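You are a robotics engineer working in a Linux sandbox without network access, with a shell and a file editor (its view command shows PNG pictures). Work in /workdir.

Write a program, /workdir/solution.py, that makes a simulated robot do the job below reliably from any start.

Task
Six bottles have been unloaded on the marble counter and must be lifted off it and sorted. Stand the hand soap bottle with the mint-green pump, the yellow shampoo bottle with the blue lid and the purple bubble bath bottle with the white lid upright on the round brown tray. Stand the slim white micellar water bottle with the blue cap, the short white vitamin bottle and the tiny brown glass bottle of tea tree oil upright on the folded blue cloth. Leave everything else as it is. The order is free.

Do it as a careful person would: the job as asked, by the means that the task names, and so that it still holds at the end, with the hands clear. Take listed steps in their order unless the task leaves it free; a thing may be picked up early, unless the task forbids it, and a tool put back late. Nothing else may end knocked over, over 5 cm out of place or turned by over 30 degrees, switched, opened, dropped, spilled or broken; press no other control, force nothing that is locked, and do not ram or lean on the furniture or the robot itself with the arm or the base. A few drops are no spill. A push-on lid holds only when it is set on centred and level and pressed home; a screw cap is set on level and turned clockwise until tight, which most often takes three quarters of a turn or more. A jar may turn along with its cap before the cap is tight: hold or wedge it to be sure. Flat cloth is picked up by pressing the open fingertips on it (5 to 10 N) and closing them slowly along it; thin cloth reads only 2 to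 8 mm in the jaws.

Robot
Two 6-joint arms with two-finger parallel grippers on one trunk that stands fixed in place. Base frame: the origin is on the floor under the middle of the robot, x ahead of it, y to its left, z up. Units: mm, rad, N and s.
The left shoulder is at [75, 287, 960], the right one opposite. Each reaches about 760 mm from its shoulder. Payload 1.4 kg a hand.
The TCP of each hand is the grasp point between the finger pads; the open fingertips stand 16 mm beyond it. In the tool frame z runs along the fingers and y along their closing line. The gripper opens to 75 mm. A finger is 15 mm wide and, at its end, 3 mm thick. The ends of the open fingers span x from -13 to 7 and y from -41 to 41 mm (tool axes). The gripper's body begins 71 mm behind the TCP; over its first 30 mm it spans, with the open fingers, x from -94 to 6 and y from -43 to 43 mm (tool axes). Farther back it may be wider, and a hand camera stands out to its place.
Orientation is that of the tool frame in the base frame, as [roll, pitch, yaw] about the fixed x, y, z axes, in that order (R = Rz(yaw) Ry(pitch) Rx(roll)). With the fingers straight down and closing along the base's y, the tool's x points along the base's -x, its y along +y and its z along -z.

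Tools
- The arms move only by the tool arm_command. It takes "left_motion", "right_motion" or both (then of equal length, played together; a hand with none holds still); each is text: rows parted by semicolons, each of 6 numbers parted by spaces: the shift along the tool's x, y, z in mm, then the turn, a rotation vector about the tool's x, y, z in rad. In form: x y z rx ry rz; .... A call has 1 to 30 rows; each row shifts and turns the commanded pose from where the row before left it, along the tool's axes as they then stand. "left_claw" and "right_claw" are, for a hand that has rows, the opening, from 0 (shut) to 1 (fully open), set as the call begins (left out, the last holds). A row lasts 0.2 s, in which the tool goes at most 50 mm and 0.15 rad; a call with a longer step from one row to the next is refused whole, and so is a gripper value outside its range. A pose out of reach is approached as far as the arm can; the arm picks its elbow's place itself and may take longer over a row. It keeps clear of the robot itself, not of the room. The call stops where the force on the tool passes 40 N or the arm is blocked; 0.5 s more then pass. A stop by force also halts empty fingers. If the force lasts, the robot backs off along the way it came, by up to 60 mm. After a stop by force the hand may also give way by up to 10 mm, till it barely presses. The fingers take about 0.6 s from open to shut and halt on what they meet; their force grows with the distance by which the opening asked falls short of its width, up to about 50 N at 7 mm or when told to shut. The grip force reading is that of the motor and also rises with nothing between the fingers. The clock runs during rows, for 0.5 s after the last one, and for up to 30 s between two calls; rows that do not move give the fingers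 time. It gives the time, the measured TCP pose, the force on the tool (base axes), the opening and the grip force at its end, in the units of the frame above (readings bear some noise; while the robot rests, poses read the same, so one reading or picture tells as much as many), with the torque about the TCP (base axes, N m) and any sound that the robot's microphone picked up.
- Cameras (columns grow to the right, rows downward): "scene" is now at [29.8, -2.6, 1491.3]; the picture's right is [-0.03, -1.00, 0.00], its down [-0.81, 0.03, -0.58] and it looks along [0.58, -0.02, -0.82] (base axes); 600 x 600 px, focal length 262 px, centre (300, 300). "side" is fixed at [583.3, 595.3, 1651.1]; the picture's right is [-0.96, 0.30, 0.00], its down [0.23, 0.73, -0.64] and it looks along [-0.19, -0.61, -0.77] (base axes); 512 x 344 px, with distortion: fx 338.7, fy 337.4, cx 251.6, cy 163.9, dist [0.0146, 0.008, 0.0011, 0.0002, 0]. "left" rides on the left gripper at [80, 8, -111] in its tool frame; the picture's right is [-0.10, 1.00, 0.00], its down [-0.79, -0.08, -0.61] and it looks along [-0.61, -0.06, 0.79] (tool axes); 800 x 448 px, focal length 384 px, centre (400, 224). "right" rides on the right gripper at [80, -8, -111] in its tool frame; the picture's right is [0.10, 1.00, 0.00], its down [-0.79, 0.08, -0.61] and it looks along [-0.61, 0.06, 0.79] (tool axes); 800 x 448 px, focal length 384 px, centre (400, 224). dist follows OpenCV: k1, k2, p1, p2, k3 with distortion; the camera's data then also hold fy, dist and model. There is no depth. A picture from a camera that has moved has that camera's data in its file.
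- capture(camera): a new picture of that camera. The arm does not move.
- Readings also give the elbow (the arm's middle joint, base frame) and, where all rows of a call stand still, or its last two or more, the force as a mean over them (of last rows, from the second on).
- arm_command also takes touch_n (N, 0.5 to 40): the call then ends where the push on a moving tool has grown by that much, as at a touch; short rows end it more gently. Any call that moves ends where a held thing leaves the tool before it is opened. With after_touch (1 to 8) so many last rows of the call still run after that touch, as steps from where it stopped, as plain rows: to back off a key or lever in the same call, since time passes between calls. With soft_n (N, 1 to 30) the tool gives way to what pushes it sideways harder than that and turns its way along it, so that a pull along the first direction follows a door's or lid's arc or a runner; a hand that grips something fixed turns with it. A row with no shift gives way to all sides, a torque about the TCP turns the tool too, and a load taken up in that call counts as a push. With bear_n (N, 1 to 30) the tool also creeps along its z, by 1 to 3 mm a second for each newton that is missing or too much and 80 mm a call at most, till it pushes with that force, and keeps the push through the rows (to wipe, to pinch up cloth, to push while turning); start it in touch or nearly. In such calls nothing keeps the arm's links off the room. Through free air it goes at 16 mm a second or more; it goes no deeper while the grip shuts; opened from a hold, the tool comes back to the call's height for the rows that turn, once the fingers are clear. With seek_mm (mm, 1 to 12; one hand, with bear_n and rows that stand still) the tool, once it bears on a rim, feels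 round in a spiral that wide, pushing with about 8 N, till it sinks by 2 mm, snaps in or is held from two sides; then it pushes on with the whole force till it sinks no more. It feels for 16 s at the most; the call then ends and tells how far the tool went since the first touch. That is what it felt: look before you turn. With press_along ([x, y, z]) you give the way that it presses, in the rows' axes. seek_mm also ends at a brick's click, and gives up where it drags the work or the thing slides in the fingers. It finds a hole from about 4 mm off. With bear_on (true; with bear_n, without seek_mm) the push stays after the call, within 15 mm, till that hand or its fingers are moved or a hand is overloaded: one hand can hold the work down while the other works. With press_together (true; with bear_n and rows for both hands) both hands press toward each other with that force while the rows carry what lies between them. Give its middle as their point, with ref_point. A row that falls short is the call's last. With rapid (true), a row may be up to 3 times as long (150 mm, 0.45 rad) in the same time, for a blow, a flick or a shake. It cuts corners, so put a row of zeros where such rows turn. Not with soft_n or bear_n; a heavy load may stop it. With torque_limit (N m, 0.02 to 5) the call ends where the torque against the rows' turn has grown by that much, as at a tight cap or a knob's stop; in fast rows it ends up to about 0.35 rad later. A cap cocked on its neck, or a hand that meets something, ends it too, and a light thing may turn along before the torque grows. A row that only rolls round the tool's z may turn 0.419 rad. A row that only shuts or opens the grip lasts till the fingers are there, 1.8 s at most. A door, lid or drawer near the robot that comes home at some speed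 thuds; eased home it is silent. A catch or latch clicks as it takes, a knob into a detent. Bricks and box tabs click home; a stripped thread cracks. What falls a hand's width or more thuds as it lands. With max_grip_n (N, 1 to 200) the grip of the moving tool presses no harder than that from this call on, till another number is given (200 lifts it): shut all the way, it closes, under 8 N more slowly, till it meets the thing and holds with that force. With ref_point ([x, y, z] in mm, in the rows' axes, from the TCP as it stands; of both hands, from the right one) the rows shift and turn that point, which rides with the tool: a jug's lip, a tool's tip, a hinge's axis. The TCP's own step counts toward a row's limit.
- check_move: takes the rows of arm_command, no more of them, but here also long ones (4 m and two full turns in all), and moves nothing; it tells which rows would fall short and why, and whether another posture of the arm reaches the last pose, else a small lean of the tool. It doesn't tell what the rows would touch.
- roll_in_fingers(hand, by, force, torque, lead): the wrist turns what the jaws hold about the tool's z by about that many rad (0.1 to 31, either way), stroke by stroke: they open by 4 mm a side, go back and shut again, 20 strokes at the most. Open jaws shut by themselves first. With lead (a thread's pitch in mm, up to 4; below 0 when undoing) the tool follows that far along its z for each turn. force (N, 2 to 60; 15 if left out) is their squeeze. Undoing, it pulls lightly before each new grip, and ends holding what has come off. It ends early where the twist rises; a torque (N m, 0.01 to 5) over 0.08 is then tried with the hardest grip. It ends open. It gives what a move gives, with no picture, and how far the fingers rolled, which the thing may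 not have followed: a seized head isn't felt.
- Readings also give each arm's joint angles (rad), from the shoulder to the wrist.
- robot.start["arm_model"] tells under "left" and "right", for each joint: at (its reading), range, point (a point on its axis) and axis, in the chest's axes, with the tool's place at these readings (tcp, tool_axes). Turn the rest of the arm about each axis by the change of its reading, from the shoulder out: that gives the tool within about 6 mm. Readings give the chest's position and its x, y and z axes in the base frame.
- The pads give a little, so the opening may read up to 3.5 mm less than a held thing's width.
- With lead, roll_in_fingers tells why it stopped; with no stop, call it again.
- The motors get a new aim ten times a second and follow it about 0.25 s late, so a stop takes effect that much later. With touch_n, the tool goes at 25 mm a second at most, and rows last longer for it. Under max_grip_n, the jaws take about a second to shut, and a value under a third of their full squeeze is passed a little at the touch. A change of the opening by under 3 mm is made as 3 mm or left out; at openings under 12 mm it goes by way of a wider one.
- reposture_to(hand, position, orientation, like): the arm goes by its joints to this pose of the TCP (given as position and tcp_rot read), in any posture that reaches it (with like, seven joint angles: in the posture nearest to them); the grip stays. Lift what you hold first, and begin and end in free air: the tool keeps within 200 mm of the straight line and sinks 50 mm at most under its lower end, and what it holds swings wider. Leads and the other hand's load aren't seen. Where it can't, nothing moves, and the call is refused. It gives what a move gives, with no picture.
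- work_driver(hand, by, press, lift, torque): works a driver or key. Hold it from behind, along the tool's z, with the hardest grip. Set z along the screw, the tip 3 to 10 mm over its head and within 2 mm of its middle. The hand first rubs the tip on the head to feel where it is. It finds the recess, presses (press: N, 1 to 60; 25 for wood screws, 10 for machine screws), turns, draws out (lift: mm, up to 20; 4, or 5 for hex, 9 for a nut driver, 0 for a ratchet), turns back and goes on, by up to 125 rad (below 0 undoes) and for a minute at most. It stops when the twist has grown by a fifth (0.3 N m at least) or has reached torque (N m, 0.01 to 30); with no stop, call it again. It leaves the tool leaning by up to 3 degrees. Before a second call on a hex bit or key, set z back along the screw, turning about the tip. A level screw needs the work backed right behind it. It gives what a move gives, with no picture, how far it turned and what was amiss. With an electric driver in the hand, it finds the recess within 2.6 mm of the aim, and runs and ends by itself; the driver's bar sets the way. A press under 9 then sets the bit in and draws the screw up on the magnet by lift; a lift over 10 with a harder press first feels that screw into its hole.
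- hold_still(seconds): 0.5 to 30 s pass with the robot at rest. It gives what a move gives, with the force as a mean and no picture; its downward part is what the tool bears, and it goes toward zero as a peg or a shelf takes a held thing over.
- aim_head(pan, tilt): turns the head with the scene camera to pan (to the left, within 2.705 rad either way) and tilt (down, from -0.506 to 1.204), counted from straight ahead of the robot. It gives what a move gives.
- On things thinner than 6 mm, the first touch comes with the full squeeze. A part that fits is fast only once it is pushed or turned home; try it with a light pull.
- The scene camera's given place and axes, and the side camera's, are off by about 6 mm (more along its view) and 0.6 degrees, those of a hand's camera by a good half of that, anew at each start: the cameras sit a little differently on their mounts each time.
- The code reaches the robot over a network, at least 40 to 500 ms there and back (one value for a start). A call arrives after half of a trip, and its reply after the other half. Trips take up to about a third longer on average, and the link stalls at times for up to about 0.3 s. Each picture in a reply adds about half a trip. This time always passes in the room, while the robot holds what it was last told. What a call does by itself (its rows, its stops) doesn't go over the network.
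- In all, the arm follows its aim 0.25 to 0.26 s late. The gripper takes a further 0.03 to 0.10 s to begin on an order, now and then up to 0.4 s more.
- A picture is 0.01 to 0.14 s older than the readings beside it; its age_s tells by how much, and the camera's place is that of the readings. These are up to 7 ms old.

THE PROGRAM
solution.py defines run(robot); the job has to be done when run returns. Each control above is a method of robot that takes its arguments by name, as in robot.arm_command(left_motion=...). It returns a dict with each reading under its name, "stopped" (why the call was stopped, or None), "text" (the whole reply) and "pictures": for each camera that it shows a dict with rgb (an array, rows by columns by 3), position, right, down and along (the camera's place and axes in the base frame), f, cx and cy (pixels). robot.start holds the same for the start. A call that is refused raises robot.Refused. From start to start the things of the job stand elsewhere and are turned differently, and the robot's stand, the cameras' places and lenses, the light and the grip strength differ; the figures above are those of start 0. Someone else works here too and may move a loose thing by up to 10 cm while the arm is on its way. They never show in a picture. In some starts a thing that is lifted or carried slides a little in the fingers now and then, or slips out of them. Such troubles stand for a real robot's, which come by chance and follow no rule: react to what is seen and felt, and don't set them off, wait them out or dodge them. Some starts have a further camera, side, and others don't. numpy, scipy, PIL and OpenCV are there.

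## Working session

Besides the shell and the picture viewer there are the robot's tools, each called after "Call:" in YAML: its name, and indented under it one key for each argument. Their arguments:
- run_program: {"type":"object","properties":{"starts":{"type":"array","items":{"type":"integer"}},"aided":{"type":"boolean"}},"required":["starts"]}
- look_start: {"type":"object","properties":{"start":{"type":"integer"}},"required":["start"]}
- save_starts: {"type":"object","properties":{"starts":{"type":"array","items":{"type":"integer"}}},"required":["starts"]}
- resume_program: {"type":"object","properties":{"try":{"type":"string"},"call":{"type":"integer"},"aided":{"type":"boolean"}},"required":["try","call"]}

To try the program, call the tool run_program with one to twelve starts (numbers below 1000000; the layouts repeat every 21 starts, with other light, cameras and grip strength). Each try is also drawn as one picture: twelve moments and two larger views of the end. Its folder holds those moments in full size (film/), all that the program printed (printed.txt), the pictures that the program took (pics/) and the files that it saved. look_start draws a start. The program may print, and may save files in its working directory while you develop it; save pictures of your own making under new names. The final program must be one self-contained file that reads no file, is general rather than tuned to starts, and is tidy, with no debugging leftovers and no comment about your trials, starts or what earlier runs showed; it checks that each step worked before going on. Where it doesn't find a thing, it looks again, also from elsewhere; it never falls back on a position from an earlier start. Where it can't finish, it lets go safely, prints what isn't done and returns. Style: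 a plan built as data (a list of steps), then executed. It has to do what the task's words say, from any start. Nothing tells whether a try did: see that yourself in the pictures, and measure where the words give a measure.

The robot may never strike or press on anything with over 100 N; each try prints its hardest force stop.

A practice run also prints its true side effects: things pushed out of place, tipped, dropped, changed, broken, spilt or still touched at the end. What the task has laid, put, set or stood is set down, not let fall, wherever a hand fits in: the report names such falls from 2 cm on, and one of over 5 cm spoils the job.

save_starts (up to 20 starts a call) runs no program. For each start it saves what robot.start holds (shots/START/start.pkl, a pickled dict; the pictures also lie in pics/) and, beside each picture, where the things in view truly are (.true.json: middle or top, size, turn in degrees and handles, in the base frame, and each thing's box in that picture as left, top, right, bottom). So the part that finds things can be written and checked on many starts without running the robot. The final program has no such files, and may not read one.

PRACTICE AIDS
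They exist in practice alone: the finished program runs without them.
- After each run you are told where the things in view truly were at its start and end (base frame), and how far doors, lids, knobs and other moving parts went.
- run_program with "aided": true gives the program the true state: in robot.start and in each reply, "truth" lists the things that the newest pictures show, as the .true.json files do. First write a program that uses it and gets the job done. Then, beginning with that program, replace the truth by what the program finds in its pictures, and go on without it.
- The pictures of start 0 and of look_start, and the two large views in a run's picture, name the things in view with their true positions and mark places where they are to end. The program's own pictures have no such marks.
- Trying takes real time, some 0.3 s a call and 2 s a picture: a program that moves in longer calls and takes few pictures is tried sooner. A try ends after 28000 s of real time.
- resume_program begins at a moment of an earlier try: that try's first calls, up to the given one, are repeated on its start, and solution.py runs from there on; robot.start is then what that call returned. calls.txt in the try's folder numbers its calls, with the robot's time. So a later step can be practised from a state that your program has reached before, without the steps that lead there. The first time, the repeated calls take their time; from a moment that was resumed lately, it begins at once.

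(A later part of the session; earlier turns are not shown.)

```bash
cd /workdir; ls; wc -l src/*.py src_old/*.py dev/*.py exp4.py
```

```text
dev
exp2.py
exp3.py
exp4.py
kin.py
pics
rect.py
runs
sheet.py
shots
solution.py
src
src_old
start0
t_plan.py
tab.py
tags.py
v
     9 src/00_head.py
    98 src/10_things.py
    96 src/20_kin.py
   100 src/25_shape.py
   157 src/26_view.py
   248 src/27_world.py
   128 src/30_arm.py
   198 src/40_plan.py
     9 src_old/00_head.py
    56 src_old/10_things.py
    96 src_old/20_kin.py
   128 src_old/30_arm.py
   198 src_old/40_plan.py
    37 dev/boot.py
    15 dev/bootall.py
    30 dev/col.py
    18 dev/err.py
    22 dev/err2.py
    12 dev/err3.py
    11 dev/err4.py
    48 dev/fing.py
    40 dev/prof.py
    44 dev/replay.py
   149 dev/see0.py
    14 dev/tips.py
    96 exp4.py
  2057 total
```

```bash
cd /workdir; cat src/00_head.py src/10_things.py src/20_kin.py
```

```text
"""Sort six bottles from a counter onto a round tray and a folded cloth."""

import itertools
from dataclasses import dataclass, field

import cv2
import numpy as np
from scipy.spatial.transform import Rotation

# --------------------------------------------------------------------------
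# The things of the job (mm, N, rad)
#
# A profile lists rings from the foot up: height, half width, half depth and
# the colour from that ring on.
# --------------------------------------------------------------------------

COUNTER_Z = 800.0
UP = np.array([0.0, 0.0, 1.0])


@dataclass(frozen=True)
class Bottle:
    name: str
    side: str           # the arm that carries it
    goal: str
    weight: float
    grip_z: float
    grip_width: float
    min_pitch: float    # of the hand, for the palm to pass the bottle's top
    profile: tuple
    spout: float = 0.0  # reach of a nozzle from the axis

    @property
    def height(self):
        return self.profile[-1][0]

    @property
    def radius(self):
        return max(self.spout, *(ring[1] for ring in self.profile))


BOTTLES = {b.name: b for b in (
    Bottle('shampoo', 'right', 'tray', 3.4, 188, 39, 50, (
        (0, 33, 19, 'yellow white'), (6, 37.5, 23, 'yellow white'), (120, 37.3, 22.5, 'yellow'),
        (141, 37, 22, 'yellow'), (150, 34, 20.5, 'yellow'), (175, 17.3, 17.3, 'yellow'), (177.5, 17.3, 17.3, 'blue'),
        (178, 19.7, 19.7, 'blue'), (203, 19.7, 19.7, 'blue'), (205, 18, 18, 'blue'))),
    Bottle('bubble', 'right', 'tray', 2.8, 170, 38, 50, (
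        (0, 28.5, 18, 'purple'), (6, 33.3, 21.7, 'purple'), (20, 33.5, 22, 'purple white'),
        (40, 33.5, 22, 'purple white'), (70, 30.2, 20, 'purple white'), (95, 33.5, 22, 'purple'),
        (118, 33.3, 21.3, 'purple'), (130, 30, 19.5, 'purple'), (158, 16.2, 16.2, 'purple'), (160, 16.2, 16.2, 'white'),
        (160.5, 19.2, 19.2, 'white'), (184, 19.2, 19.2, 'white'), (186, 17.5, 17.5, 'white'))),
    Bottle('soap', 'right', 'tray', 3.2, 86, 64, 66, (
        (0, 28, 28, 'straw'), (5, 32.2, 32.2, 'straw'), (82, 32.2, 32.2, 'green'), (100, 32, 32, 'green'),
        (111, 28, 28, 'green'), (122, 19.5, 19.5, 'white'), (123, 21.2, 21.2, 'white'), (142, 21.2, 21.2, 'white'),
        (147, 18, 18, 'white'), (149, 6.5, 6.5, 'white'), (164.5, 6.5, 6.5, 'mint'), (165, 12, 12, 'mint'),
        (180, 12, 12, 'mint'), (184, 16, 16, 'mint'), (191, 16, 16, 'mint'), (193, 12, 12, 'mint')), spout=37),
    Bottle('micellar', 'left', 'cloth', 1.7, 62, 48, 48, (
        (0, 20.5, 20.5, 'white'), (4, 24.2, 24.2, 'white'), (88, 24.2, 24.2, 'white'), (94, 22, 22, 'white'),
        (111, 11.2, 11.2, 'white'), (117.7, 11.2, 11.2, 'blue'), (118.2, 13.3, 13.3, 'blue'),
        (134, 13.3, 13.3, 'blue'), (136, 11.5, 11.5, 'blue'))),
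    Bottle('oil', 'left', 'cloth', 0.6, 32, 32, 42, (
        (0, 14, 14, 'amber'), (3, 16, 16, 'tan'), (40, 16, 16, 'amber'), (46, 15, 15, 'amber'),
        (56, 9.7, 9.7, 'amber'), (65, 9.5, 9.5, 'black'), (65.5, 11.4, 11.4, 'black'), (81, 11.4, 11.4, 'black'),
        (82.6, 10, 10, 'black'))),
    Bottle('vitamin', 'left', 'cloth', 1.8, 46, 52, 46, (
        (0, 22.5, 22.5, 'white'), (4, 26.2, 26.2, 'white'), (60, 26, 26, 'white'), (66, 24.3, 24.3, 'white'),
        (74, 19, 19, 'white'), (80.7, 19, 19, 'white'), (81.2, 21.5, 21.5, 'white'), (97, 21.5, 21.5, 'white'),
        (99, 19.5, 19.5, 'white'))),
)}


@dataclass(frozen=True)
class Goal:
    name: str
    floor: float        # height of the surface that the bottles stand on
    radius: float       # of the circle round its outline
    spread: float       # distance of the three standing places from its middle
    profile: tuple
    squareness: float   # 2 for a round outline, more for a square one

    @property
    def height(self):
        return self.profile[-1][0]


GOALS = {g.name: g for g in (
    Goal('tray', 4, 139, 60, ((0, 128, 128, 'brown'), (22, 139, 139, 'brown'), (24, 138, 138, 'brown')), 2),
    Goal('cloth', 20, 112, 46, ((0, 77, 80, 'blue'), (20, 77, 80, 'blue')), 24),
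)}

# Mean and spread of tone, warmth and greenness, counted from the marble's.
COLOURS = {
    'marble': ((-0.15, 0.0, 0.0), (0.35, 0.075, 0.017)),
    'white': ((0.0, -0.21, -0.005), (0.33, 0.075, 0.017)),
    'black': ((-1.3, -0.42, -0.015), (0.35, 0.10, 0.025)),
    'brown': ((-1.2, -0.10, -0.055), (0.32, 0.10, 0.03)),
    'amber': ((-0.8, -0.03, -0.035), (0.25, 0.14, 0.03)),
    'tan': ((-0.3, -0.12, -0.005), (0.25, 0.09, 0.025)),
    'blue': ((-0.7, -1.15, 0.13), (0.4, 0.25, 0.07)),
    'purple': ((-0.75, -0.67, -0.42), (0.35, 0.15, 0.12)),
    'yellow': ((-0.45, 1.2, 0.2), (0.32, 0.32, 0.08)),
    'straw': ((-0.15, 0.05, 0.053), (0.32, 0.09, 0.018)),
    'green': ((-0.37, -0.23, 0.13), (0.27, 0.08, 0.05)),
    'mint': ((-0.12, -0.41, 0.25), (0.33, 0.07, 0.04)),
}


# --------------------------------------------------------------------------
# Arm geometry
#
# A stance is [x, y, z, swing, pitch]: the grasp point, the hand's heading
# counted from the line out of the arm's base, and its lean from straight
# down. The jaws close level in every stance.
# --------------------------------------------------------------------------

ARM_BASE = {'left': np.array([60.0, 300.0]), 'right': np.array([60.0, -300.0])}
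SHOULDER_Z, SHOULDER_OUT = 960.0, 20.0
UPPER_ARM, FOREARM, ELBOW_STRAIGHT = 264.0, 252.2, 3.382
WRIST_LINK, HAND_LENGTH, HAND_OFFSET = 74.0, 166.3, 44.0
STIFFNESS = np.array([80.0, 80.0, 80.0, 10.0, 10.0, 10.0]) * 1000   # N mm / rad


def unit(v):
    return v / np.linalg.norm(v, axis=-1, keepdims=True)


def dot(a, b):
    return np.sum(a * b, axis=-1)


def turn(rotvec):
    return Rotation.from_rotvec(rotvec).as_matrix()


def rotvec_of(matrix):
    return Rotation.from_matrix(matrix).as_rotvec()


def level(angle):
    """The horizontal unit vector(s) with this heading."""
    return np.stack([np.cos(angle), np.sin(angle), np.zeros_like(angle)], -1)


def polar(side, point):
    """Heading and distance of a point, seen from an arm's base."""
    d = np.asarray(point)[..., :2] - ARM_BASE[side]
    return np.arctan2(d[..., 1], d[..., 0]), np.hypot(d[..., 0], d[..., 1])


def stance_at(side, heading, distance, z, pitch, swing=0.0):
    return np.array([*(ARM_BASE[side] + distance * level(heading)[:2]), z, swing, pitch])


def shifted(side, stance, ahead=0.0, up=0.0):
    """The stance moved along the hand's heading and upward, without turning."""
    heading = polar(side, stance)[0] + stance[3]
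    point = stance[:3] + ahead * level(heading) + up * UP
    return np.array([*point, heading - polar(side, point)[0], stance[4]])


def tool_axes(side, stances):
    ahead = level(polar(side, stances)[0] + stances[..., 3])
    cos, sin = np.cos(stances[..., 4:]), np.sin(stances[..., 4:])
    return np.stack([-cos * ahead - sin * UP, np.cross(UP, ahead), sin * ahead - cos * UP], -1)


def posture(side, points, axes):
    """For tool poses: whether they are in reach, and the joints' places and axes."""
    x, z = axes[..., 0], axes[..., 2]
    hand = points - HAND_LENGTH * z - HAND_OFFSET * x
    out = level(polar(side, hand)[0])
    across = np.cross(UP, out)
    link = unit(z - dot(z, across)[..., None] * across)
    wrist = hand - WRIST_LINK * link
    shoulder = np.array([*ARM_BASE[side], SHOULDER_Z]) + SHOULDER_OUT * out
    ahead, above = dot(wrist - shoulder, out), (wrist - shoulder)[..., 2]
    span = np.hypot(ahead, above)

    def corner(a, b, opposite):
        return np.arccos(np.clip((a * a + b * b - opposite ** 2) / (2 * a * b), -1, 1))

    lean = np.pi / 2 - np.arctan2(above, ahead) - corner(UPPER_ARM, span, FOREARM)
    bend = ELBOW_STRAIGHT - corner(UPPER_ARM, FOREARM, span)
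    nod = np.pi / 2 - np.arctan2(link[..., 2], dot(link, out)) - lean - bend
    elbow = shoulder + UPPER_ARM * (np.sin(lean)[..., None] * out + np.cos(lean)[..., None] * UP)
    in_reach = (span < UPPER_ARM + FOREARM - 8) & (bend < 2.98) & (lean > -1.3) & (np.abs(nod) < 1.45)
    pivots = np.stack([shoulder - SHOULDER_OUT * out, shoulder, elbow, wrist, hand, hand], -2)
    hinges = np.stack([UP + 0 * out, across, across, across, np.cross(link, across), z], -2)
    return in_reach, pivots, hinges


def reachable(side, stances):
    return posture(side, stances[..., :3], tool_axes(side, stances))[0]


def sag(side, point, axes, weight):
    """Shift and turn of the tool by which the soft joints give under a load."""
    _, pivots, hinges = posture(side, point, axes)
    swept = np.cross(hinges, point - pivots)
    give = -weight * swept[:, 2] / STIFFNESS
    return give @ swept, give @ hinges
```

```bash
cd /workdir; cat src/25_shape.py src/26_view.py
```

```text
# --------------------------------------------------------------------------
# Shapes. A pose is a pair: the middle of the foot, and the axes as columns.
# --------------------------------------------------------------------------

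def moved(pose, twist):
    """A pose shifted by twist[:3] and turned about its own point by twist[3:]."""
    return pose[0] + twist[:3], turn(twist[3:]) @ pose[1]


def twist_between(a, b):
    return np.concatenate([b[0] - a[0], rotvec_of(b[1] @ a[1].T)])


def composed(frame, pose):
    return frame[0] + frame[1] @ pose[0], frame[1] @ pose[1]


def relative(frame, pose):
    return (pose[0] - frame[0]) @ frame[1], frame[1].T @ pose[1]


class Shape:
    """The facets of a profile, and what an eye sees of them (in the shape's own frame)."""

    def __init__(self, profile, squareness=2, sides=64):
        lid = (profile[-1][0] + 0.01, 0.01, 0.01)
        rings, colours = [], []
        for low, high in zip(profile, (*profile[1:], lid)):
            count = int(np.ceil(max(high[0] - low[0], abs(high[1] - low[1]) / 3) / 5))
            rings += list(np.linspace(low[:3], high[:3], count, endpoint=False))
            colours += [low[3]] * count
        self.rings, self.colours, self.squareness = np.array([*rings, lid]), np.array(colours), squareness
        section = level(np.linspace(0, 2 * np.pi, sides + 1))
        section /= np.linalg.norm(section, squareness, axis=1, keepdims=True)
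        corners = self.rings[:, None, [1, 2, 0]] * (section + UP)
        self.corners = corners
        self.middles = (corners[:-1, :-1] + corners[1:, :-1] + corners[:-1, 1:] + corners[1:, 1:]) / 4
        self.areas = np.cross(corners[:-1, 1:] - corners[1:, :-1], corners[1:, 1:] - corners[:-1, :-1]) / 2
        self.height, self.radius = lid[0], np.linalg.norm(corners[..., :2], axis=-1).max()
        is_round = squareness == 2 and profile[1][1] == profile[1][2]
        self.yaws = [0.0] if is_round else np.linspace(0, np.pi if squareness == 2 else np.pi / 2, 4, endpoint=False)

    def hides(self, points, eye):
        """Whether the shape lies between these points and the eye."""
        rays = unit(eye - points)
        flat = np.maximum(np.linalg.norm(rays[:, :2], axis=1), 1e-3)
        nearest = -dot(points[:, :2], rays[:, :2]) / flat ** 2
        first = np.maximum(nearest - self.radius / flat, 1.0)
        last = np.minimum.reduce([nearest + self.radius / flat, np.linalg.norm(eye - points, axis=1),
                                  np.where(rays[:, 2] > 1e-3, (self.height - points[:, 2]) / (rays[:, 2] + 1e-9), 1e4)])
        probes = points[:, None] + rays[:, None] * np.linspace(first, last, 20, axis=1)[..., None]
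        halves = np.stack([np.interp(probes[..., 2], self.rings[:, 0], self.rings[:, i], 0, 0) for i in (1, 2)], -1)
        inside = np.linalg.norm(probes[..., :2] / np.maximum(halves - 0.8, 1e-3), self.squareness, axis=-1) < 1
        return inside.any(1) & (last > first)

    def outline(self, eye):
        """The visible edges: their middles, their spans, the ways outward and the colours inside."""
        facing = dot(self.areas, eye - self.middles) > 0
        ring_a, side_a = np.nonzero(facing != np.roll(facing, 1, axis=1))
        ring_b, side_b = np.nonzero(facing != np.vstack([np.zeros_like(facing[:1]), facing[:-1]]))
        starts = np.concatenate([self.corners[ring_a, side_a], self.corners[ring_b, side_b]])
        spans = np.concatenate([self.corners[ring_a + 1, side_a], self.corners[ring_b, side_b + 1]]) - starts
        ring = np.concatenate([ring_a, ring_b - ~facing[ring_b, side_b]])
        side = np.concatenate([side_a - ~facing[ring_a, side_a], side_b])
        points = starts + spans / 2
        outward = unit(np.cross(spans, eye - points))
        outward *= np.sign(dot(outward, points - self.middles[ring, side]))[:, None]
        seen = ~self.hides(points, eye)
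        return points[seen], spans[seen], outward[seen], self.colours[ring[seen]]

    def patches(self, eye, count=18):
        """Points spread over the visible faces: points, colours, and weights that favour small parts."""
        shown = np.maximum(dot(self.areas, unit(eye - self.middles)) - 0.3 * np.linalg.norm(self.areas, axis=-1), 0)
        points, colours, weights = [], [], []
        for colour in np.unique(self.colours):
            summed = np.cumsum(shown * (self.colours == colour)[:, None])
            shares = (np.arange(count) + np.arange(1, count + 1) * 0.618 % 1) / count
            points.append(self.middles.reshape(-1, 3)[np.searchsorted(summed, shares * summed[-1])])
            colours += [colour] * count
            weights += [summed[-1] ** 0.3] * count
        points, colours, weights = np.concatenate(points), np.array(colours), np.array(weights)
        seen = (weights > 0) & ~self.hides(points, eye)
        return points[seen], colours[seen], weights[seen] / max(weights[seen].sum(), 1e-9)

    def stencil(self, eye):
        """Points that should show a colour (weight above 0) and points just outside that should not."""
        inner, inner_colours, inner_weights = self.patches(eye)
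        points, spans, outward, colours = self.outline(eye)
        outer = points + outward * max(6.0, 0.12 * self.radius)
        free = ~self.hides(outer + 400 * unit(outer - eye), eye)
        summed = np.cumsum(np.linalg.norm(spans, axis=1) * free)
        chosen = np.searchsorted(summed, np.linspace(0.01, 0.99, 36) * summed[-1])
        return (np.concatenate([inner, outer[chosen]]), np.concatenate([inner_colours, colours[chosen]]),
                np.concatenate([inner_weights, np.full(len(chosen), -0.8 / len(chosen))]))


SHAPES = {**{g.name: Shape(g.profile, g.squareness) for g in GOALS.values()},
          **{b.name: Shape(b.profile) for b in BOTTLES.values()}}


# --------------------------------------------------------------------------
# Finding a shape in a picture
# --------------------------------------------------------------------------

def sample(image, pixels):
    """An image's values at these (fractional) pixels; 0 outside."""
    flat = pixels.reshape(-1, 2).astype(np.float32)
    block = np.concatenate([flat, np.zeros((512 - len(flat) % 512, 2), np.float32)]).reshape(-1, 512, 2)
    values = cv2.remap(image, block, None, cv2.INTER_LINEAR, borderMode=cv2.BORDER_CONSTANT)
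    return values.reshape(-1, *image.shape[2:])[:len(flat)].reshape(*pixels.shape[:-1], *image.shape[2:])


def camera_pose(picture):
    axes = np.stack([picture['right'], picture['down'], picture['along']], axis=1)
    return np.array(picture['position'], float), Rotation.from_matrix(axes).as_matrix()


@dataclass
class Sighting:
    """A shape fitted to a picture."""
    pose: tuple
    firmness: np.ndarray    # information matrix of the pose's twist, from the picture alone
    pull: np.ndarray        # the matching information vector, counted from the expected pose
    share: float            # of the outline that is in view
    edge: float             # how much of that lies on edges in the picture
    colour: float           # how well the colours inside agree

    @property
    def match(self):
        return self.edge * self.colour


class View:
    """A picture, with the pose of its camera."""

    def __init__(self, picture, pose):
        self.pose = pose
        self.focal, self.centre = picture['f'], np.array([picture['cx'], picture['cy']]) - 0.5
        self.image = cv2.GaussianBlur(np.asarray(picture['rgb'], np.float32), (0, 0), 0.8)
        self.free = np.ones(self.image.shape[:2], np.float32)
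        self.blockers = {}      # name: pose, of the bottles that may hide others
        self.tints = {}
        red, green, blue = np.moveaxis(np.log(self.image + 10), -1, 0)
        self.hues = np.stack([(red + green + blue) / 3, red - blue, green - (red + blue) / 2], -1)

    def project(self, points):
        local = (points - self.pose[0]) @ self.pose[1]
        return self.centre + self.focal * local[..., :2] / np.maximum(local[..., 2:], 1.0)

    def cover(self, parts):
        """Leave out the convex parts of the robot that have these corners."""
        mask = np.zeros(self.free.shape, np.uint8)
        for corners in parts:
            cv2.fillConvexPoly(mask, cv2.convexHull(self.project(corners).astype(np.int32)), 1)
        self.free = 1 - cv2.dilate(mask, np.ones((9, 9), np.uint8)).astype(np.float32)

    def background(self):
        """The hue of the marble, which fills most of the brighter half of any picture."""
        hues = self.hues[::4, ::4][self.free[::4, ::4] > 0]
        return np.median(hues[hues[:, 0] >= np.median(hues[:, 0])], axis=0)

    def balance(self, background):
        hues = self.hues - background.astype(np.float32)
        self.hues = hues @ np.array([[1, 0.2, 0], [0, 1, -0.26], [0, 0, 1]], np.float32)

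    def tint(self, colour):
        """For each pixel, the chance that it shows this colour (or one of several)."""
        def density(name):
            mean, spread = np.array(COLOURS[name], np.float32)
            return (1 + (((self.hues - mean) / spread) ** 2).sum(-1) / 8) ** -5.5 / spread.prod()

        if colour not in self.tints:
            own = sum(density(name) for name in colour.split())
            self.tints[colour] = own / (own + density('marble') + 4) * self.free
        return self.tints[colour]

    def tints_at(self, colours, pixels):
        values = np.zeros(pixels.shape[:-1], np.float32)
        for colour in np.unique(colours):
            values[colours == colour] = sample(self.tint(colour), pixels[colours == colour])
        return values

    def eye_for(self, pose):
        return (self.pose[0] - pose[0]) @ pose[1]

    def visible(self, points, name):
        pixels = self.project(points)
        border = np.minimum(pixels, self.free.shape[::-1] - pixels).min(-1)
        seen = (border > 4) & (sample(self.free, pixels) > 0.99) & ((points - self.pose[0]) @ self.pose[1][:, 2] > 40)
        for other, pose in self.blockers.items():
            if other != name and seen.any():
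                seen[seen] = ~SHAPES[other].hides((points[seen] - pose[0]) @ pose[1], self.eye_for(pose))
        return seen

    def scan(self, name, pose, shifts):
        """How well the colours agree with the shape at this pose, for each of some shifts."""
        points, colours, weights = SHAPES[name].stencil(self.eye_for(pose))
        points = (points @ pose[1].T + pose[0])[:, None] + shifts
        return weights @ self.tints_at(colours, self.project(points))

    def contour(self, name, pose):
        """The visible outline: points, pixels, normals, lengths, colours, and the share in view."""
        points, spans, outward, colours = SHAPES[name].outline(self.eye_for(pose))
        points, spans, outward = points @ pose[1].T + pose[0], spans @ pose[1].T, outward @ pose[1].T
        pixels = self.project(points)
        along = self.project(points + spans / 2) - self.project(points - spans / 2) + 1e-6
        normals = unit(along)[:, ::-1] * [1, -1]
        normals *= np.sign(dot(normals, self.project(points + outward) - pixels))[:, None]
        seen, sizes = self.visible(points, name), np.linalg.norm(spans, axis=1)
        lengths = np.linalg.norm(along, axis=1)
        return points[seen], pixels[seen], normals[seen], lengths[seen], colours[seen], sizes[seen].sum() / sizes.sum()

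    def edges(self, pixels, normals, reach, per_pixel=1):
        """Offsets along the normals, and from 0 to 1 how much of an edge lies at each."""
        offsets = np.arange(-(reach + 1) * per_pixel, (reach + 1) * per_pixel + 1) / per_pixel
        line, along = pixels[:, None] + offsets[:, None] * normals[:, None], normals[:, None, ::-1] * [1, -1]
        values = sum(sample(self.image, line + aside * along) for aside in (-2, 0, 2)) / 3
        outer, inner = values[:, 2 * per_pixel:], values[:, :-2 * per_pixel]
        step = (outer - inner) / ((outer + inner).mean(-1, keepdims=True) / 2 + 25)
        strength = np.sqrt(step.mean(-1) ** 2 + 9 * step.var(-1))
        peak = cv2.dilate(strength, np.ones((1, 4 * per_pixel + 1), np.uint8)) + 1e-6
        return offsets[per_pixel:-per_pixel], (strength / peak) ** 4 * peak ** 2 / (peak ** 2 + 0.06 ** 2)

    def fit(self, name, start, expected, doubt):
        """Draw the outline onto the picture's edges, given the expected pose and its covariance."""
        prior, pose = np.linalg.inv(doubt), start
        scale = self.focal / np.linalg.norm(start[0] + start[1][:, 2] * SHAPES[name].height / 2 - self.pose[0])
        for blur in np.geomspace(np.clip(2.5 * scale, 1.5, 6), 0.8, 8):
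            points, pixels, normals, lengths, colours, share = self.contour(name, pose)
            if lengths.sum() < 25:
                return None
            per_pixel = 1 if blur > 1.6 else 2
            offsets, strength = self.edges(pixels, normals, int(2.5 * blur) + 1, per_pixel)
            inside, outside = (self.tints_at(colours, pixels[:, None] + (offsets + d)[:, None] * normals[:, None])
                               for d in (-2.5, 2.5))
            strength *= 0.35 + 0.65 * np.clip(inside - 0.7 * outside, 0, 1)
            odds = strength * np.exp(-0.5 * (offsets / blur) ** 2) / per_pixel
            total = odds.sum(1) + 1e-9
            weights = total / (total + 0.2) * lengths / 8 / max(blur, 1) ** 2
            local = (points - self.pose[0]) @ self.pose[1]
            slopes = np.column_stack([normals, -dot(normals, local[:, :2] / local[:, 2:])]) * self.focal / local[:, 2:]
            slopes = slopes @ self.pose[1].T
            rows = np.hstack([slopes, np.cross(points - pose[0], slopes)])
            firmness = rows.T @ (weights[:, None] * rows)
            off = twist_between(expected, pose)
            pull = rows.T @ (weights * (odds @ offsets) / total) + firmness @ off
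            pose = moved(expected, np.linalg.solve(firmness + prior, pull))
        edge = lengths @ self.edges(pixels, normals, 1)[1].max(1) / lengths.sum()
        return Sighting(pose, firmness, pull, share, edge, self.colour_match(name, pose))

    def colour_match(self, name, pose):
        points, colours, weights = SHAPES[name].patches(self.eye_for(pose), 40)
        points = points @ pose[1].T + pose[0]
        weights = weights * self.visible(points, name)
        return weights @ self.tints_at(colours, self.project(points)) / (weights.sum() + 0.02)
```

```bash
cd /workdir; cat src/27_world.py; cat dev/replay.py
```

```text
# --------------------------------------------------------------------------
# What is known of the room and of the robot's own errors
# --------------------------------------------------------------------------

# A hand's error: six joint offsets, a fixed shift, and a twist that differs from pose to pose.
HAND_DOUBT = np.array([*np.radians([0.6, 0.4, 0.6, 3.0, 2.0, 3.0]), 2, 2, 2, 1.5, 1.5, 1.5, *np.radians([0.3] * 3)])
SCENE_DOUBT = np.array([7, 7, 7, *np.radians([0.7] * 3)])
ZEROED_AT = stance_at('left', 0.0, 350, 1030, 0.0)      # where the joint offsets shift the tool least
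FINGER_EDGE = np.array([(2.0, 17, -25), (2.8, 8.1, -5.3), (5.6, 3.2, 15.2), (5.6, 0, 15.2), (-6.4, 0, 13.6),
                        (-42, 0, -38.5)])
SEARCH_X, SEARCH_Y = (330, 790), (-550, 590)


def joint_effects(side, pose):
    """The tool's twist for a unit turn of each joint."""
    _, pivots, hinges = posture(side, *pose)
    return np.vstack([np.cross(hinges, pose[0] - pivots).T, hinges.T])


def hand_error_map(side, pose):
    """The matrix that takes a hand's error parameters to its twist at this pose."""
    joints = joint_effects(side, pose)
    joints[:3] -= joint_effects('left', (ZEROED_AT[:3], tool_axes('left', ZEROED_AT)))[:3]
    return np.hstack([joints, np.eye(6, 3), np.eye(6)])


def hand_parts(side, opening):
    """Corners of the parts of a hand that its own camera sees, in the tool frame."""
    finger = np.array([*FINGER_EDGE[1:], (1, 32, -54), (-52, 0, -62), (-40, 32, -66)]) + [0, opening / 2, 0]
    slide = np.array([(x, opening / 2 + y, z) for x, z in ((-2, -58), (4, -80)) for y in (-34, 35)])
    rail = np.array([(x, y, z) for x, z in ((-14, -62), (10, -85)) for y in (-45, 45)])
    return [finger, finger * [1, -1, 1], slide * [1, 1 if side == 'left' else -1, 1], rail]


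def find_mount(pictures, mount, opening):
    """A hand camera's pose in the tool frame, corrected by where the pictures show the open fingers."""
    view = View(pictures[0], mount)
    tone = np.mean([View(picture, mount).hues[..., 0] for picture in pictures], axis=0)
    pieces = [np.linspace(a, b, n + 2)[1:-1] for a, b, n in zip(FINGER_EDGE, FINGER_EDGE[1:], (5, 8, 3, 5, 12))]
    spans = np.concatenate([np.gradient(piece, axis=0) for piece in pieces])
    points = np.concatenate(pieces) + [0, opening / 2, 0]
    points, spans = np.concatenate([points, points * [1, -1, 1]]), np.concatenate([spans, spans * [-1, 1, -1]])
    normals = unit(view.project(points + 0.01 * spans) - view.project(points))[:, ::-1] * [-1, 1]
    shift, grid = np.zeros(3), np.array(list(itertools.product(range(-6, 7), repeat=3))) * [1, 1, 1.6] @ mount[1].T
    for step, width in ((1.3, 4), (0.45, 2), (0.15, 1)):
        shifts = shift + step * grid
        pixels = view.project(points - shifts[:, None])
        contrast = np.tanh(2.5 * (sample(tone, pixels + width * normals) - sample(tone, pixels - width * normals)))
        shift = shifts[contrast.mean(1).argmax()]
    return mount[0] + shift, mount[1]


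def grid_of(xs, ys, zs=(0.0,)):
    return np.array(list(itertools.product(xs, ys, zs)), float)


class World:
    """A Kalman filter over the things' poses and the errors of the hands and the scene camera."""

    def __init__(self):
        doubts = {'left': HAND_DOUBT, 'right': HAND_DOUBT, 'scene': SCENE_DOUBT, **{n: np.ones(6) for n in SHAPES}}
        ends = np.cumsum([len(d) for d in doubts.values()])
        self.block = {name: np.arange(end - len(d), end) for (name, d), end in zip(doubts.items(), ends)}
        self.cov = np.diag(np.concatenate(list(doubts.values())) ** 2)
        self.errors = {camera: np.zeros(len(doubts[camera])) for camera in ('left', 'right', 'scene')}
        self.poses = {}         # of the things that stand somewhere
        self.missed = set()     # things that were not where they were last seen
        self.seen = {}          # the sightings in the newest picture
        self.backgrounds = {camera: [] for camera in self.errors}

    def foot(self, name):
        return self.poses[name][0]

    def true_pose(self, side, read):
        return moved(read, hand_error_map(side, read) @ self.errors[side])

    def loosen(self, indices, spread):
        self.cov[indices], self.cov[:, indices] = 0, 0
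        self.cov[indices, indices] = np.square(spread)

    def floor_at(self, points):
        """The height of what a bottle would stand on at these places."""
        floor = np.full(points.shape[:-1], COUNTER_Z)
        for goal in GOALS.values():
            if goal.name in self.poses:
                point, axes = self.poses[goal.name]
                local = ((points - point) @ axes)[..., :2] / goal.profile[0][1:3]
                floor = floor + goal.floor * (np.linalg.norm(local, goal.squareness, axis=-1) < 1)
        return floor

    def put(self, name, pose, spread):
        """Take a thing to stand about here, forgetting where it stood before."""
        floor = self.floor_at(pose[0]) if name in BOTTLES else COUNTER_Z
        self.poses[name] = np.array([*pose[0][:2], floor]), turn(np.arctan2(pose[1][1, 0], pose[1][0, 0]) * UP)
        soft = 3 if floor > COUNTER_Z + 10 else 1
        self.loosen(self.block[name], [spread, spread, 0.5 * soft, 0.003 * soft, 0.003 * soft, 0.5])
        self.missed.discard(name)

    def observe(self, camera, picture, read, mount, opening=None, load=None):
        """Take in a picture. Its camera sits at mount on a frame with the read pose; load is (name, pose) in it."""
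        if camera == 'scene':
            error_map = np.eye(6)
        else:
            error_map = hand_error_map(camera, read)
            self.errors[camera][9:] = 0
            self.loosen(self.block[camera][9:], HAND_DOUBT[9:])
        shot = Shot(self, camera, picture, read, mount, error_map)
        if opening is not None:
            shot.view.cover([corners @ shot.frame[1].T + shot.frame[0] for corners in hand_parts(camera, opening)])
        own = shot.view.background()
        self.backgrounds[camera].append(own)
        shot.view.balance(np.array([own[0], *np.median(self.backgrounds[camera], axis=0)[1:]]))
        shot.load, self.seen = load, {}
        for name in self.poses:
            drift = self.block[name][[0, 1, 5]]
            self.cov[drift, drift] += np.square([0.7, 0.7, 0.05])
        names = [name for name in SHAPES if load is None or name != load[0]]
        for name in [name for name in names if name in self.poses and name not in self.missed]:
            shot.follow(name)
        for name in [name for name in names if name not in self.poses or name in self.missed]:
            shot.search(name)
        return shot

    def update(self, rows, firmness, pull):
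        gain = self.cov @ rows.T @ np.linalg.inv(np.eye(6) + firmness @ rows @ self.cov @ rows.T)
        step = gain @ pull
        self.cov -= gain @ firmness @ rows @ self.cov
        self.cov = (self.cov + self.cov.T) / 2
        for camera in self.errors:
            self.errors[camera] += step[self.block[camera]]
        for name in self.poses:
            self.poses[name] = moved(self.poses[name], step[self.block[name]])


class Shot:
    """The work on one picture: follow the known things, search for the others, and tell the filter."""

    def __init__(self, world, camera, picture, read, mount, error_map):
        self.world, self.camera, self.read, self.mount, self.error_map = world, camera, read, mount, error_map
        self.view, self.load = View(picture, composed(self.frame, mount)), None

    @property
    def frame(self):
        return moved(self.read, self.error_map @ self.world.errors[self.camera])

    def refresh(self):
        self.view.pose = composed(self.frame, self.mount)
        self.view.blockers = {n: p for n, p in self.world.poses.items() if n in BOTTLES and n not in self.world.missed}
        if self.load is not None:
            self.view.blockers[self.load[0]] = composed(self.frame, self.load[1])

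    def rows(self, name, point):
        """How the filter's errors show in a thing's apparent twist."""
        lever = np.eye(6)
        lever[:3, 3:] = np.cross(np.eye(3), point - self.frame[0]).T
        rows = np.zeros((6, len(self.world.cov)))
        rows[:, self.world.block[name]] = np.eye(6)
        rows[:, self.world.block[self.camera]] = -lever @ self.error_map
        return rows

    def model_error(self, name, point):
        """Covariance of what the best fit is off by, because the shape is only nearly right."""
        ray = point - self.view.pose[0]
        rough = 5.0 if name == 'cloth' else 1.0
        error = np.diag(np.square([0.6, 0.6, 0.6, 0.006, 0.006, 0.03]))
        error[:3, :3] += np.outer(ray, ray) * 0.006 ** 2
        return error * rough ** 2

    def doubt(self, name):
        point = self.world.foot(name)
        rows = self.rows(name, point)
        return rows @ self.world.cov @ rows.T + self.model_error(name, point)

    def fuse(self, name, sighting):
        point = self.world.foot(name)
        soften = np.linalg.inv(np.eye(6) + sighting.firmness @ self.model_error(name, point))
        self.world.update(self.rows(name, point), soften @ sighting.firmness, soften @ sighting.pull)
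        self.world.seen[name] = sighting

    def best_fit(self, name, reach):
        """The best of the fits that start from the expected pose and from where the colours agree best."""
        expected, doubt = self.world.poses[name], self.doubt(name)
        steps = np.linspace(-1, 1, 11)
        shifts = grid_of(reach * steps, reach * steps, 2 * np.sqrt(doubt[2, 2]) * steps[::2])
        scores = self.view.scan(name, expected, shifts) - 0.03 * np.linalg.norm(shifts, axis=1) / reach
        starts = [expected, (expected[0] + shifts[scores.argmax()], expected[1])]
        fits = [self.view.fit(name, start, expected, 3 * doubt) for start in starts]
        return max(filter(None, fits), key=lambda s: s.match, default=None)

    def follow(self, name):
        self.refresh()
        world, expected = self.world, self.world.poses[name]
        share = self.view.contour(name, expected)[-1]
        if share < 0.22:
            return
        doubt = self.doubt(name)
        sighting = self.best_fit(name, max(10.0, 2.5 * np.sqrt(doubt[0, 0] + doubt[1, 1])))
        LOG.append((name, 'follow', sighting))
        if sighting is not None and sighting.match > 0.4:
            off = twist_between(expected, sighting.pose)[:3]
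            if off @ np.linalg.solve(doubt[:3, :3], off) < 20:
                return self.fuse(name, sighting)
        if not self.search(name, expected[0]) and share > 0.5 and self.camera != 'scene':
            world.missed.add(name)

    def candidates(self, name, around):
        """The few standing poses at which the colours agree best with a thing."""
        world, shape = self.world, SHAPES[name]
        step = 5.0 if name in BOTTLES else 10.0
        offsets = np.arange(step / 2 - 60, 60, step)
        found = []
        for middle in grid_of(np.arange(SEARCH_X[0] + 60, SEARCH_X[1], 120), np.arange(SEARCH_Y[0] + 60, SEARCH_Y[1], 120)):
            if around is not None and np.abs(middle - around)[:2].max() > 190:
                continue
            feet = middle + grid_of(offsets, offsets)
            feet[:, 2] = world.floor_at(feet) if name in BOTTLES else COUNTER_Z
            for other, (point, _) in self.view.blockers.items():
                if name in BOTTLES and other != name:
                    feet = feet[np.linalg.norm(feet - point, axis=1) > 0.6 * (shape.radius + SHAPES[other].radius)]
            feet = feet[sample(self.view.free + 1, self.view.project(feet + shape.height / 2 * UP)) > 0]
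            for yaw in shape.yaws if len(feet) else []:
                pose = feet.mean(0), turn(yaw * UP)
                scores = self.view.scan(name, pose, feet - pose[0])
                found += [(scores[i], feet[i], pose[1]) for i in np.argsort(-scores)[:40] if scores[i] > 0.15]
        chosen = []
        for score, foot, axes in sorted(found, key=lambda f: -f[0]):
            if len(chosen) < 4 and all(np.linalg.norm(foot - c[0]) > 18 or (axes != c[1]).any() for c in chosen):
                chosen.append((foot, axes))
        return chosen

    def search(self, name, around=None):
        """Look for a thing all over the counter, or around a place; tells whether it was found."""
        self.refresh()
        world, best = self.world, None
        before = dict(world.poses), set(world.missed), world.cov.copy()
        for pose in self.candidates(name, around):
            world.put(name, pose, 25)
            sighting = self.best_fit(name, 10.0)
            LOG.append((name, 'search', sighting))
            if sighting is not None and sighting.share > 0.4 and sighting.match > max(0.5, best[1].match if best else 0):
                best = pose, sighting
        world.poses, world.missed, world.cov = before
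        if best is not None:
            world.put(name, best[0], 25)
            self.fuse(name, best[1])
        return best is not None


import sys,glob,pickle,time,os
sys.path.insert(0,'/workdir')
for f in sorted(glob.glob('/workdir/src/[0-2]*.py')): exec(compile(open(f).read(),f,'exec'))
cv2.setNumThreads(1)
LOG=[]
np.set_printoptions(precision=1,suppress=True,linewidth=220)
TN={'soap':'hand soap bottle','shampoo':'junior shampoo bottle','bubble':'bubble bath bottle','micellar':'micellar water bottle','vitamin':'pill bottle','oil':'oil dropper bottle','tray':'round tray','cloth':'folded cleaning cloth'}
def draw(view,poses,k=1):
    im=cv2.resize((255*(view.image[...,::-1]/255.)**.7).astype(np.uint8),None,fx=k,fy=k,interpolation=cv2.INTER_CUBIC)
    for n,pose,col in poses:
        for p in view.contour(n,pose)[1]: cv2.circle(im,tuple(((p+.5)*k).astype(int)),1,col,-1)
    cs,_=cv2.findContours(cv2.resize((view.free<.5).astype(np.uint8),None,fx=k,fy=k),cv2.RETR_LIST,cv2.CHAIN_APPROX_SIMPLE); cv2.drawContours(im,cs,-1,(0,255,0),1)
    return im
def pic(e): return dict(e['pic'],rgb=cv2.imread(e['file'])[...,::-1])
def replay(f,verbose=False,limit=99):
    E=[e for e in pickle.load(open(f,'rb')) if e['tag'].split()[0] not in('lift','over','carry')][:limit]
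    E.insert(0,E.pop(3)); W=World(); mounts={}; rec=[]
    for cam in('left','right'):
        es=[e for e in E if e['cam']==cam and e['opening']>74][:3]
        if es: mounts[cam]=find_mount([pic(e) for e in es],relative(es[0]['tool'],camera_pose(es[0]['pic'])),es[0]['opening'])
    for e in E:
        t0=time.time(); LOG.clear(); cam=e['cam']; T={n:p for n,(p,t) in e['truth'].items()}
        if e['tag'].startswith('back'): n=e['tag'].split()[1]; W.put(n,moved(T[n],np.r_[np.random.normal(0,3,2),0,0,0,.1]),6)
        if cam=='scene': sh=W.observe(cam,pic(e),camera_pose(e['pic']),(np.zeros(3),np.eye(3)))
        else: sh=W.observe(cam,pic(e),e['tool'],mounts[cam],e['opening'])
        sh.refresh()
        err={n:W.foot(n)-T[n][0] for n in W.poses if n in T}
        rel=None; k=e['tag'].split()
        if k[0] in('pre','near') and k[1] in W.poses:
            up=BOTTLES[k[1]].grip_z*UP; rel=(W.foot(k[1])+up-sh.view.pose[0])@sh.view.pose[1]-(T[k[1]][0]+up-e['fit']['eye'])@e['fit']['axes']
        for n,kind,s in LOG:
            if s is not None and n in T:
                up=SHAPES[n].height/2*UP; a=(s.pose[0]+up-sh.view.pose[0])@sh.view.pose[1]; b=(T[n][0]+up-e['fit']['eye'])@e['fit']['axes']
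                rec.append((f,e['tag'],cam,n,kind,np.linalg.norm(a-b),s.share,s.edge,s.colour,e['file']))
        line='%-14s %-5s %.1fs '%(e['tag'],cam,time.time()-t0)+' '.join('%s%s%.0f'%(n[:3],'!' if n in W.missed else '=' if n in W.seen else '~',np.linalg.norm(err[n][:2])) if n in err else n[:3]+'?' for n in SHAPES)+(' rel %s'%rel if rel is not None else '')
        bad=W.missed or any(np.linalg.norm(x[:2])>(16 if len(rec)>40 else 30) for x in err.values()) or (k[0] in('pre','near') and (k[1] not in W.seen or np.linalg.norm(rel)>5))
        if verbose or bad: print(os.path.basename(f)[:-4],line,flush=True)
        cv2.imwrite('v/r/%s_%s.jpg'%(os.path.basename(f)[:-4],os.path.basename(e['file'])[:-4]),draw(sh.view,[(n,p,(0,0,255) if n in W.seen else (255,0,0)) for n,p in W.poses.items()]))
    return rec
if __name__=='__main__':
    os.makedirs('v/r',exist_ok=True)
    for a in sys.argv[2:]:
        f=glob.glob('dev/fits/*_start%s.pkl'%a)[0]
        pickle.dump(replay(f,sys.argv[1]=='v'),open('dev/rec_%s.pkl'%a,'wb'))
```

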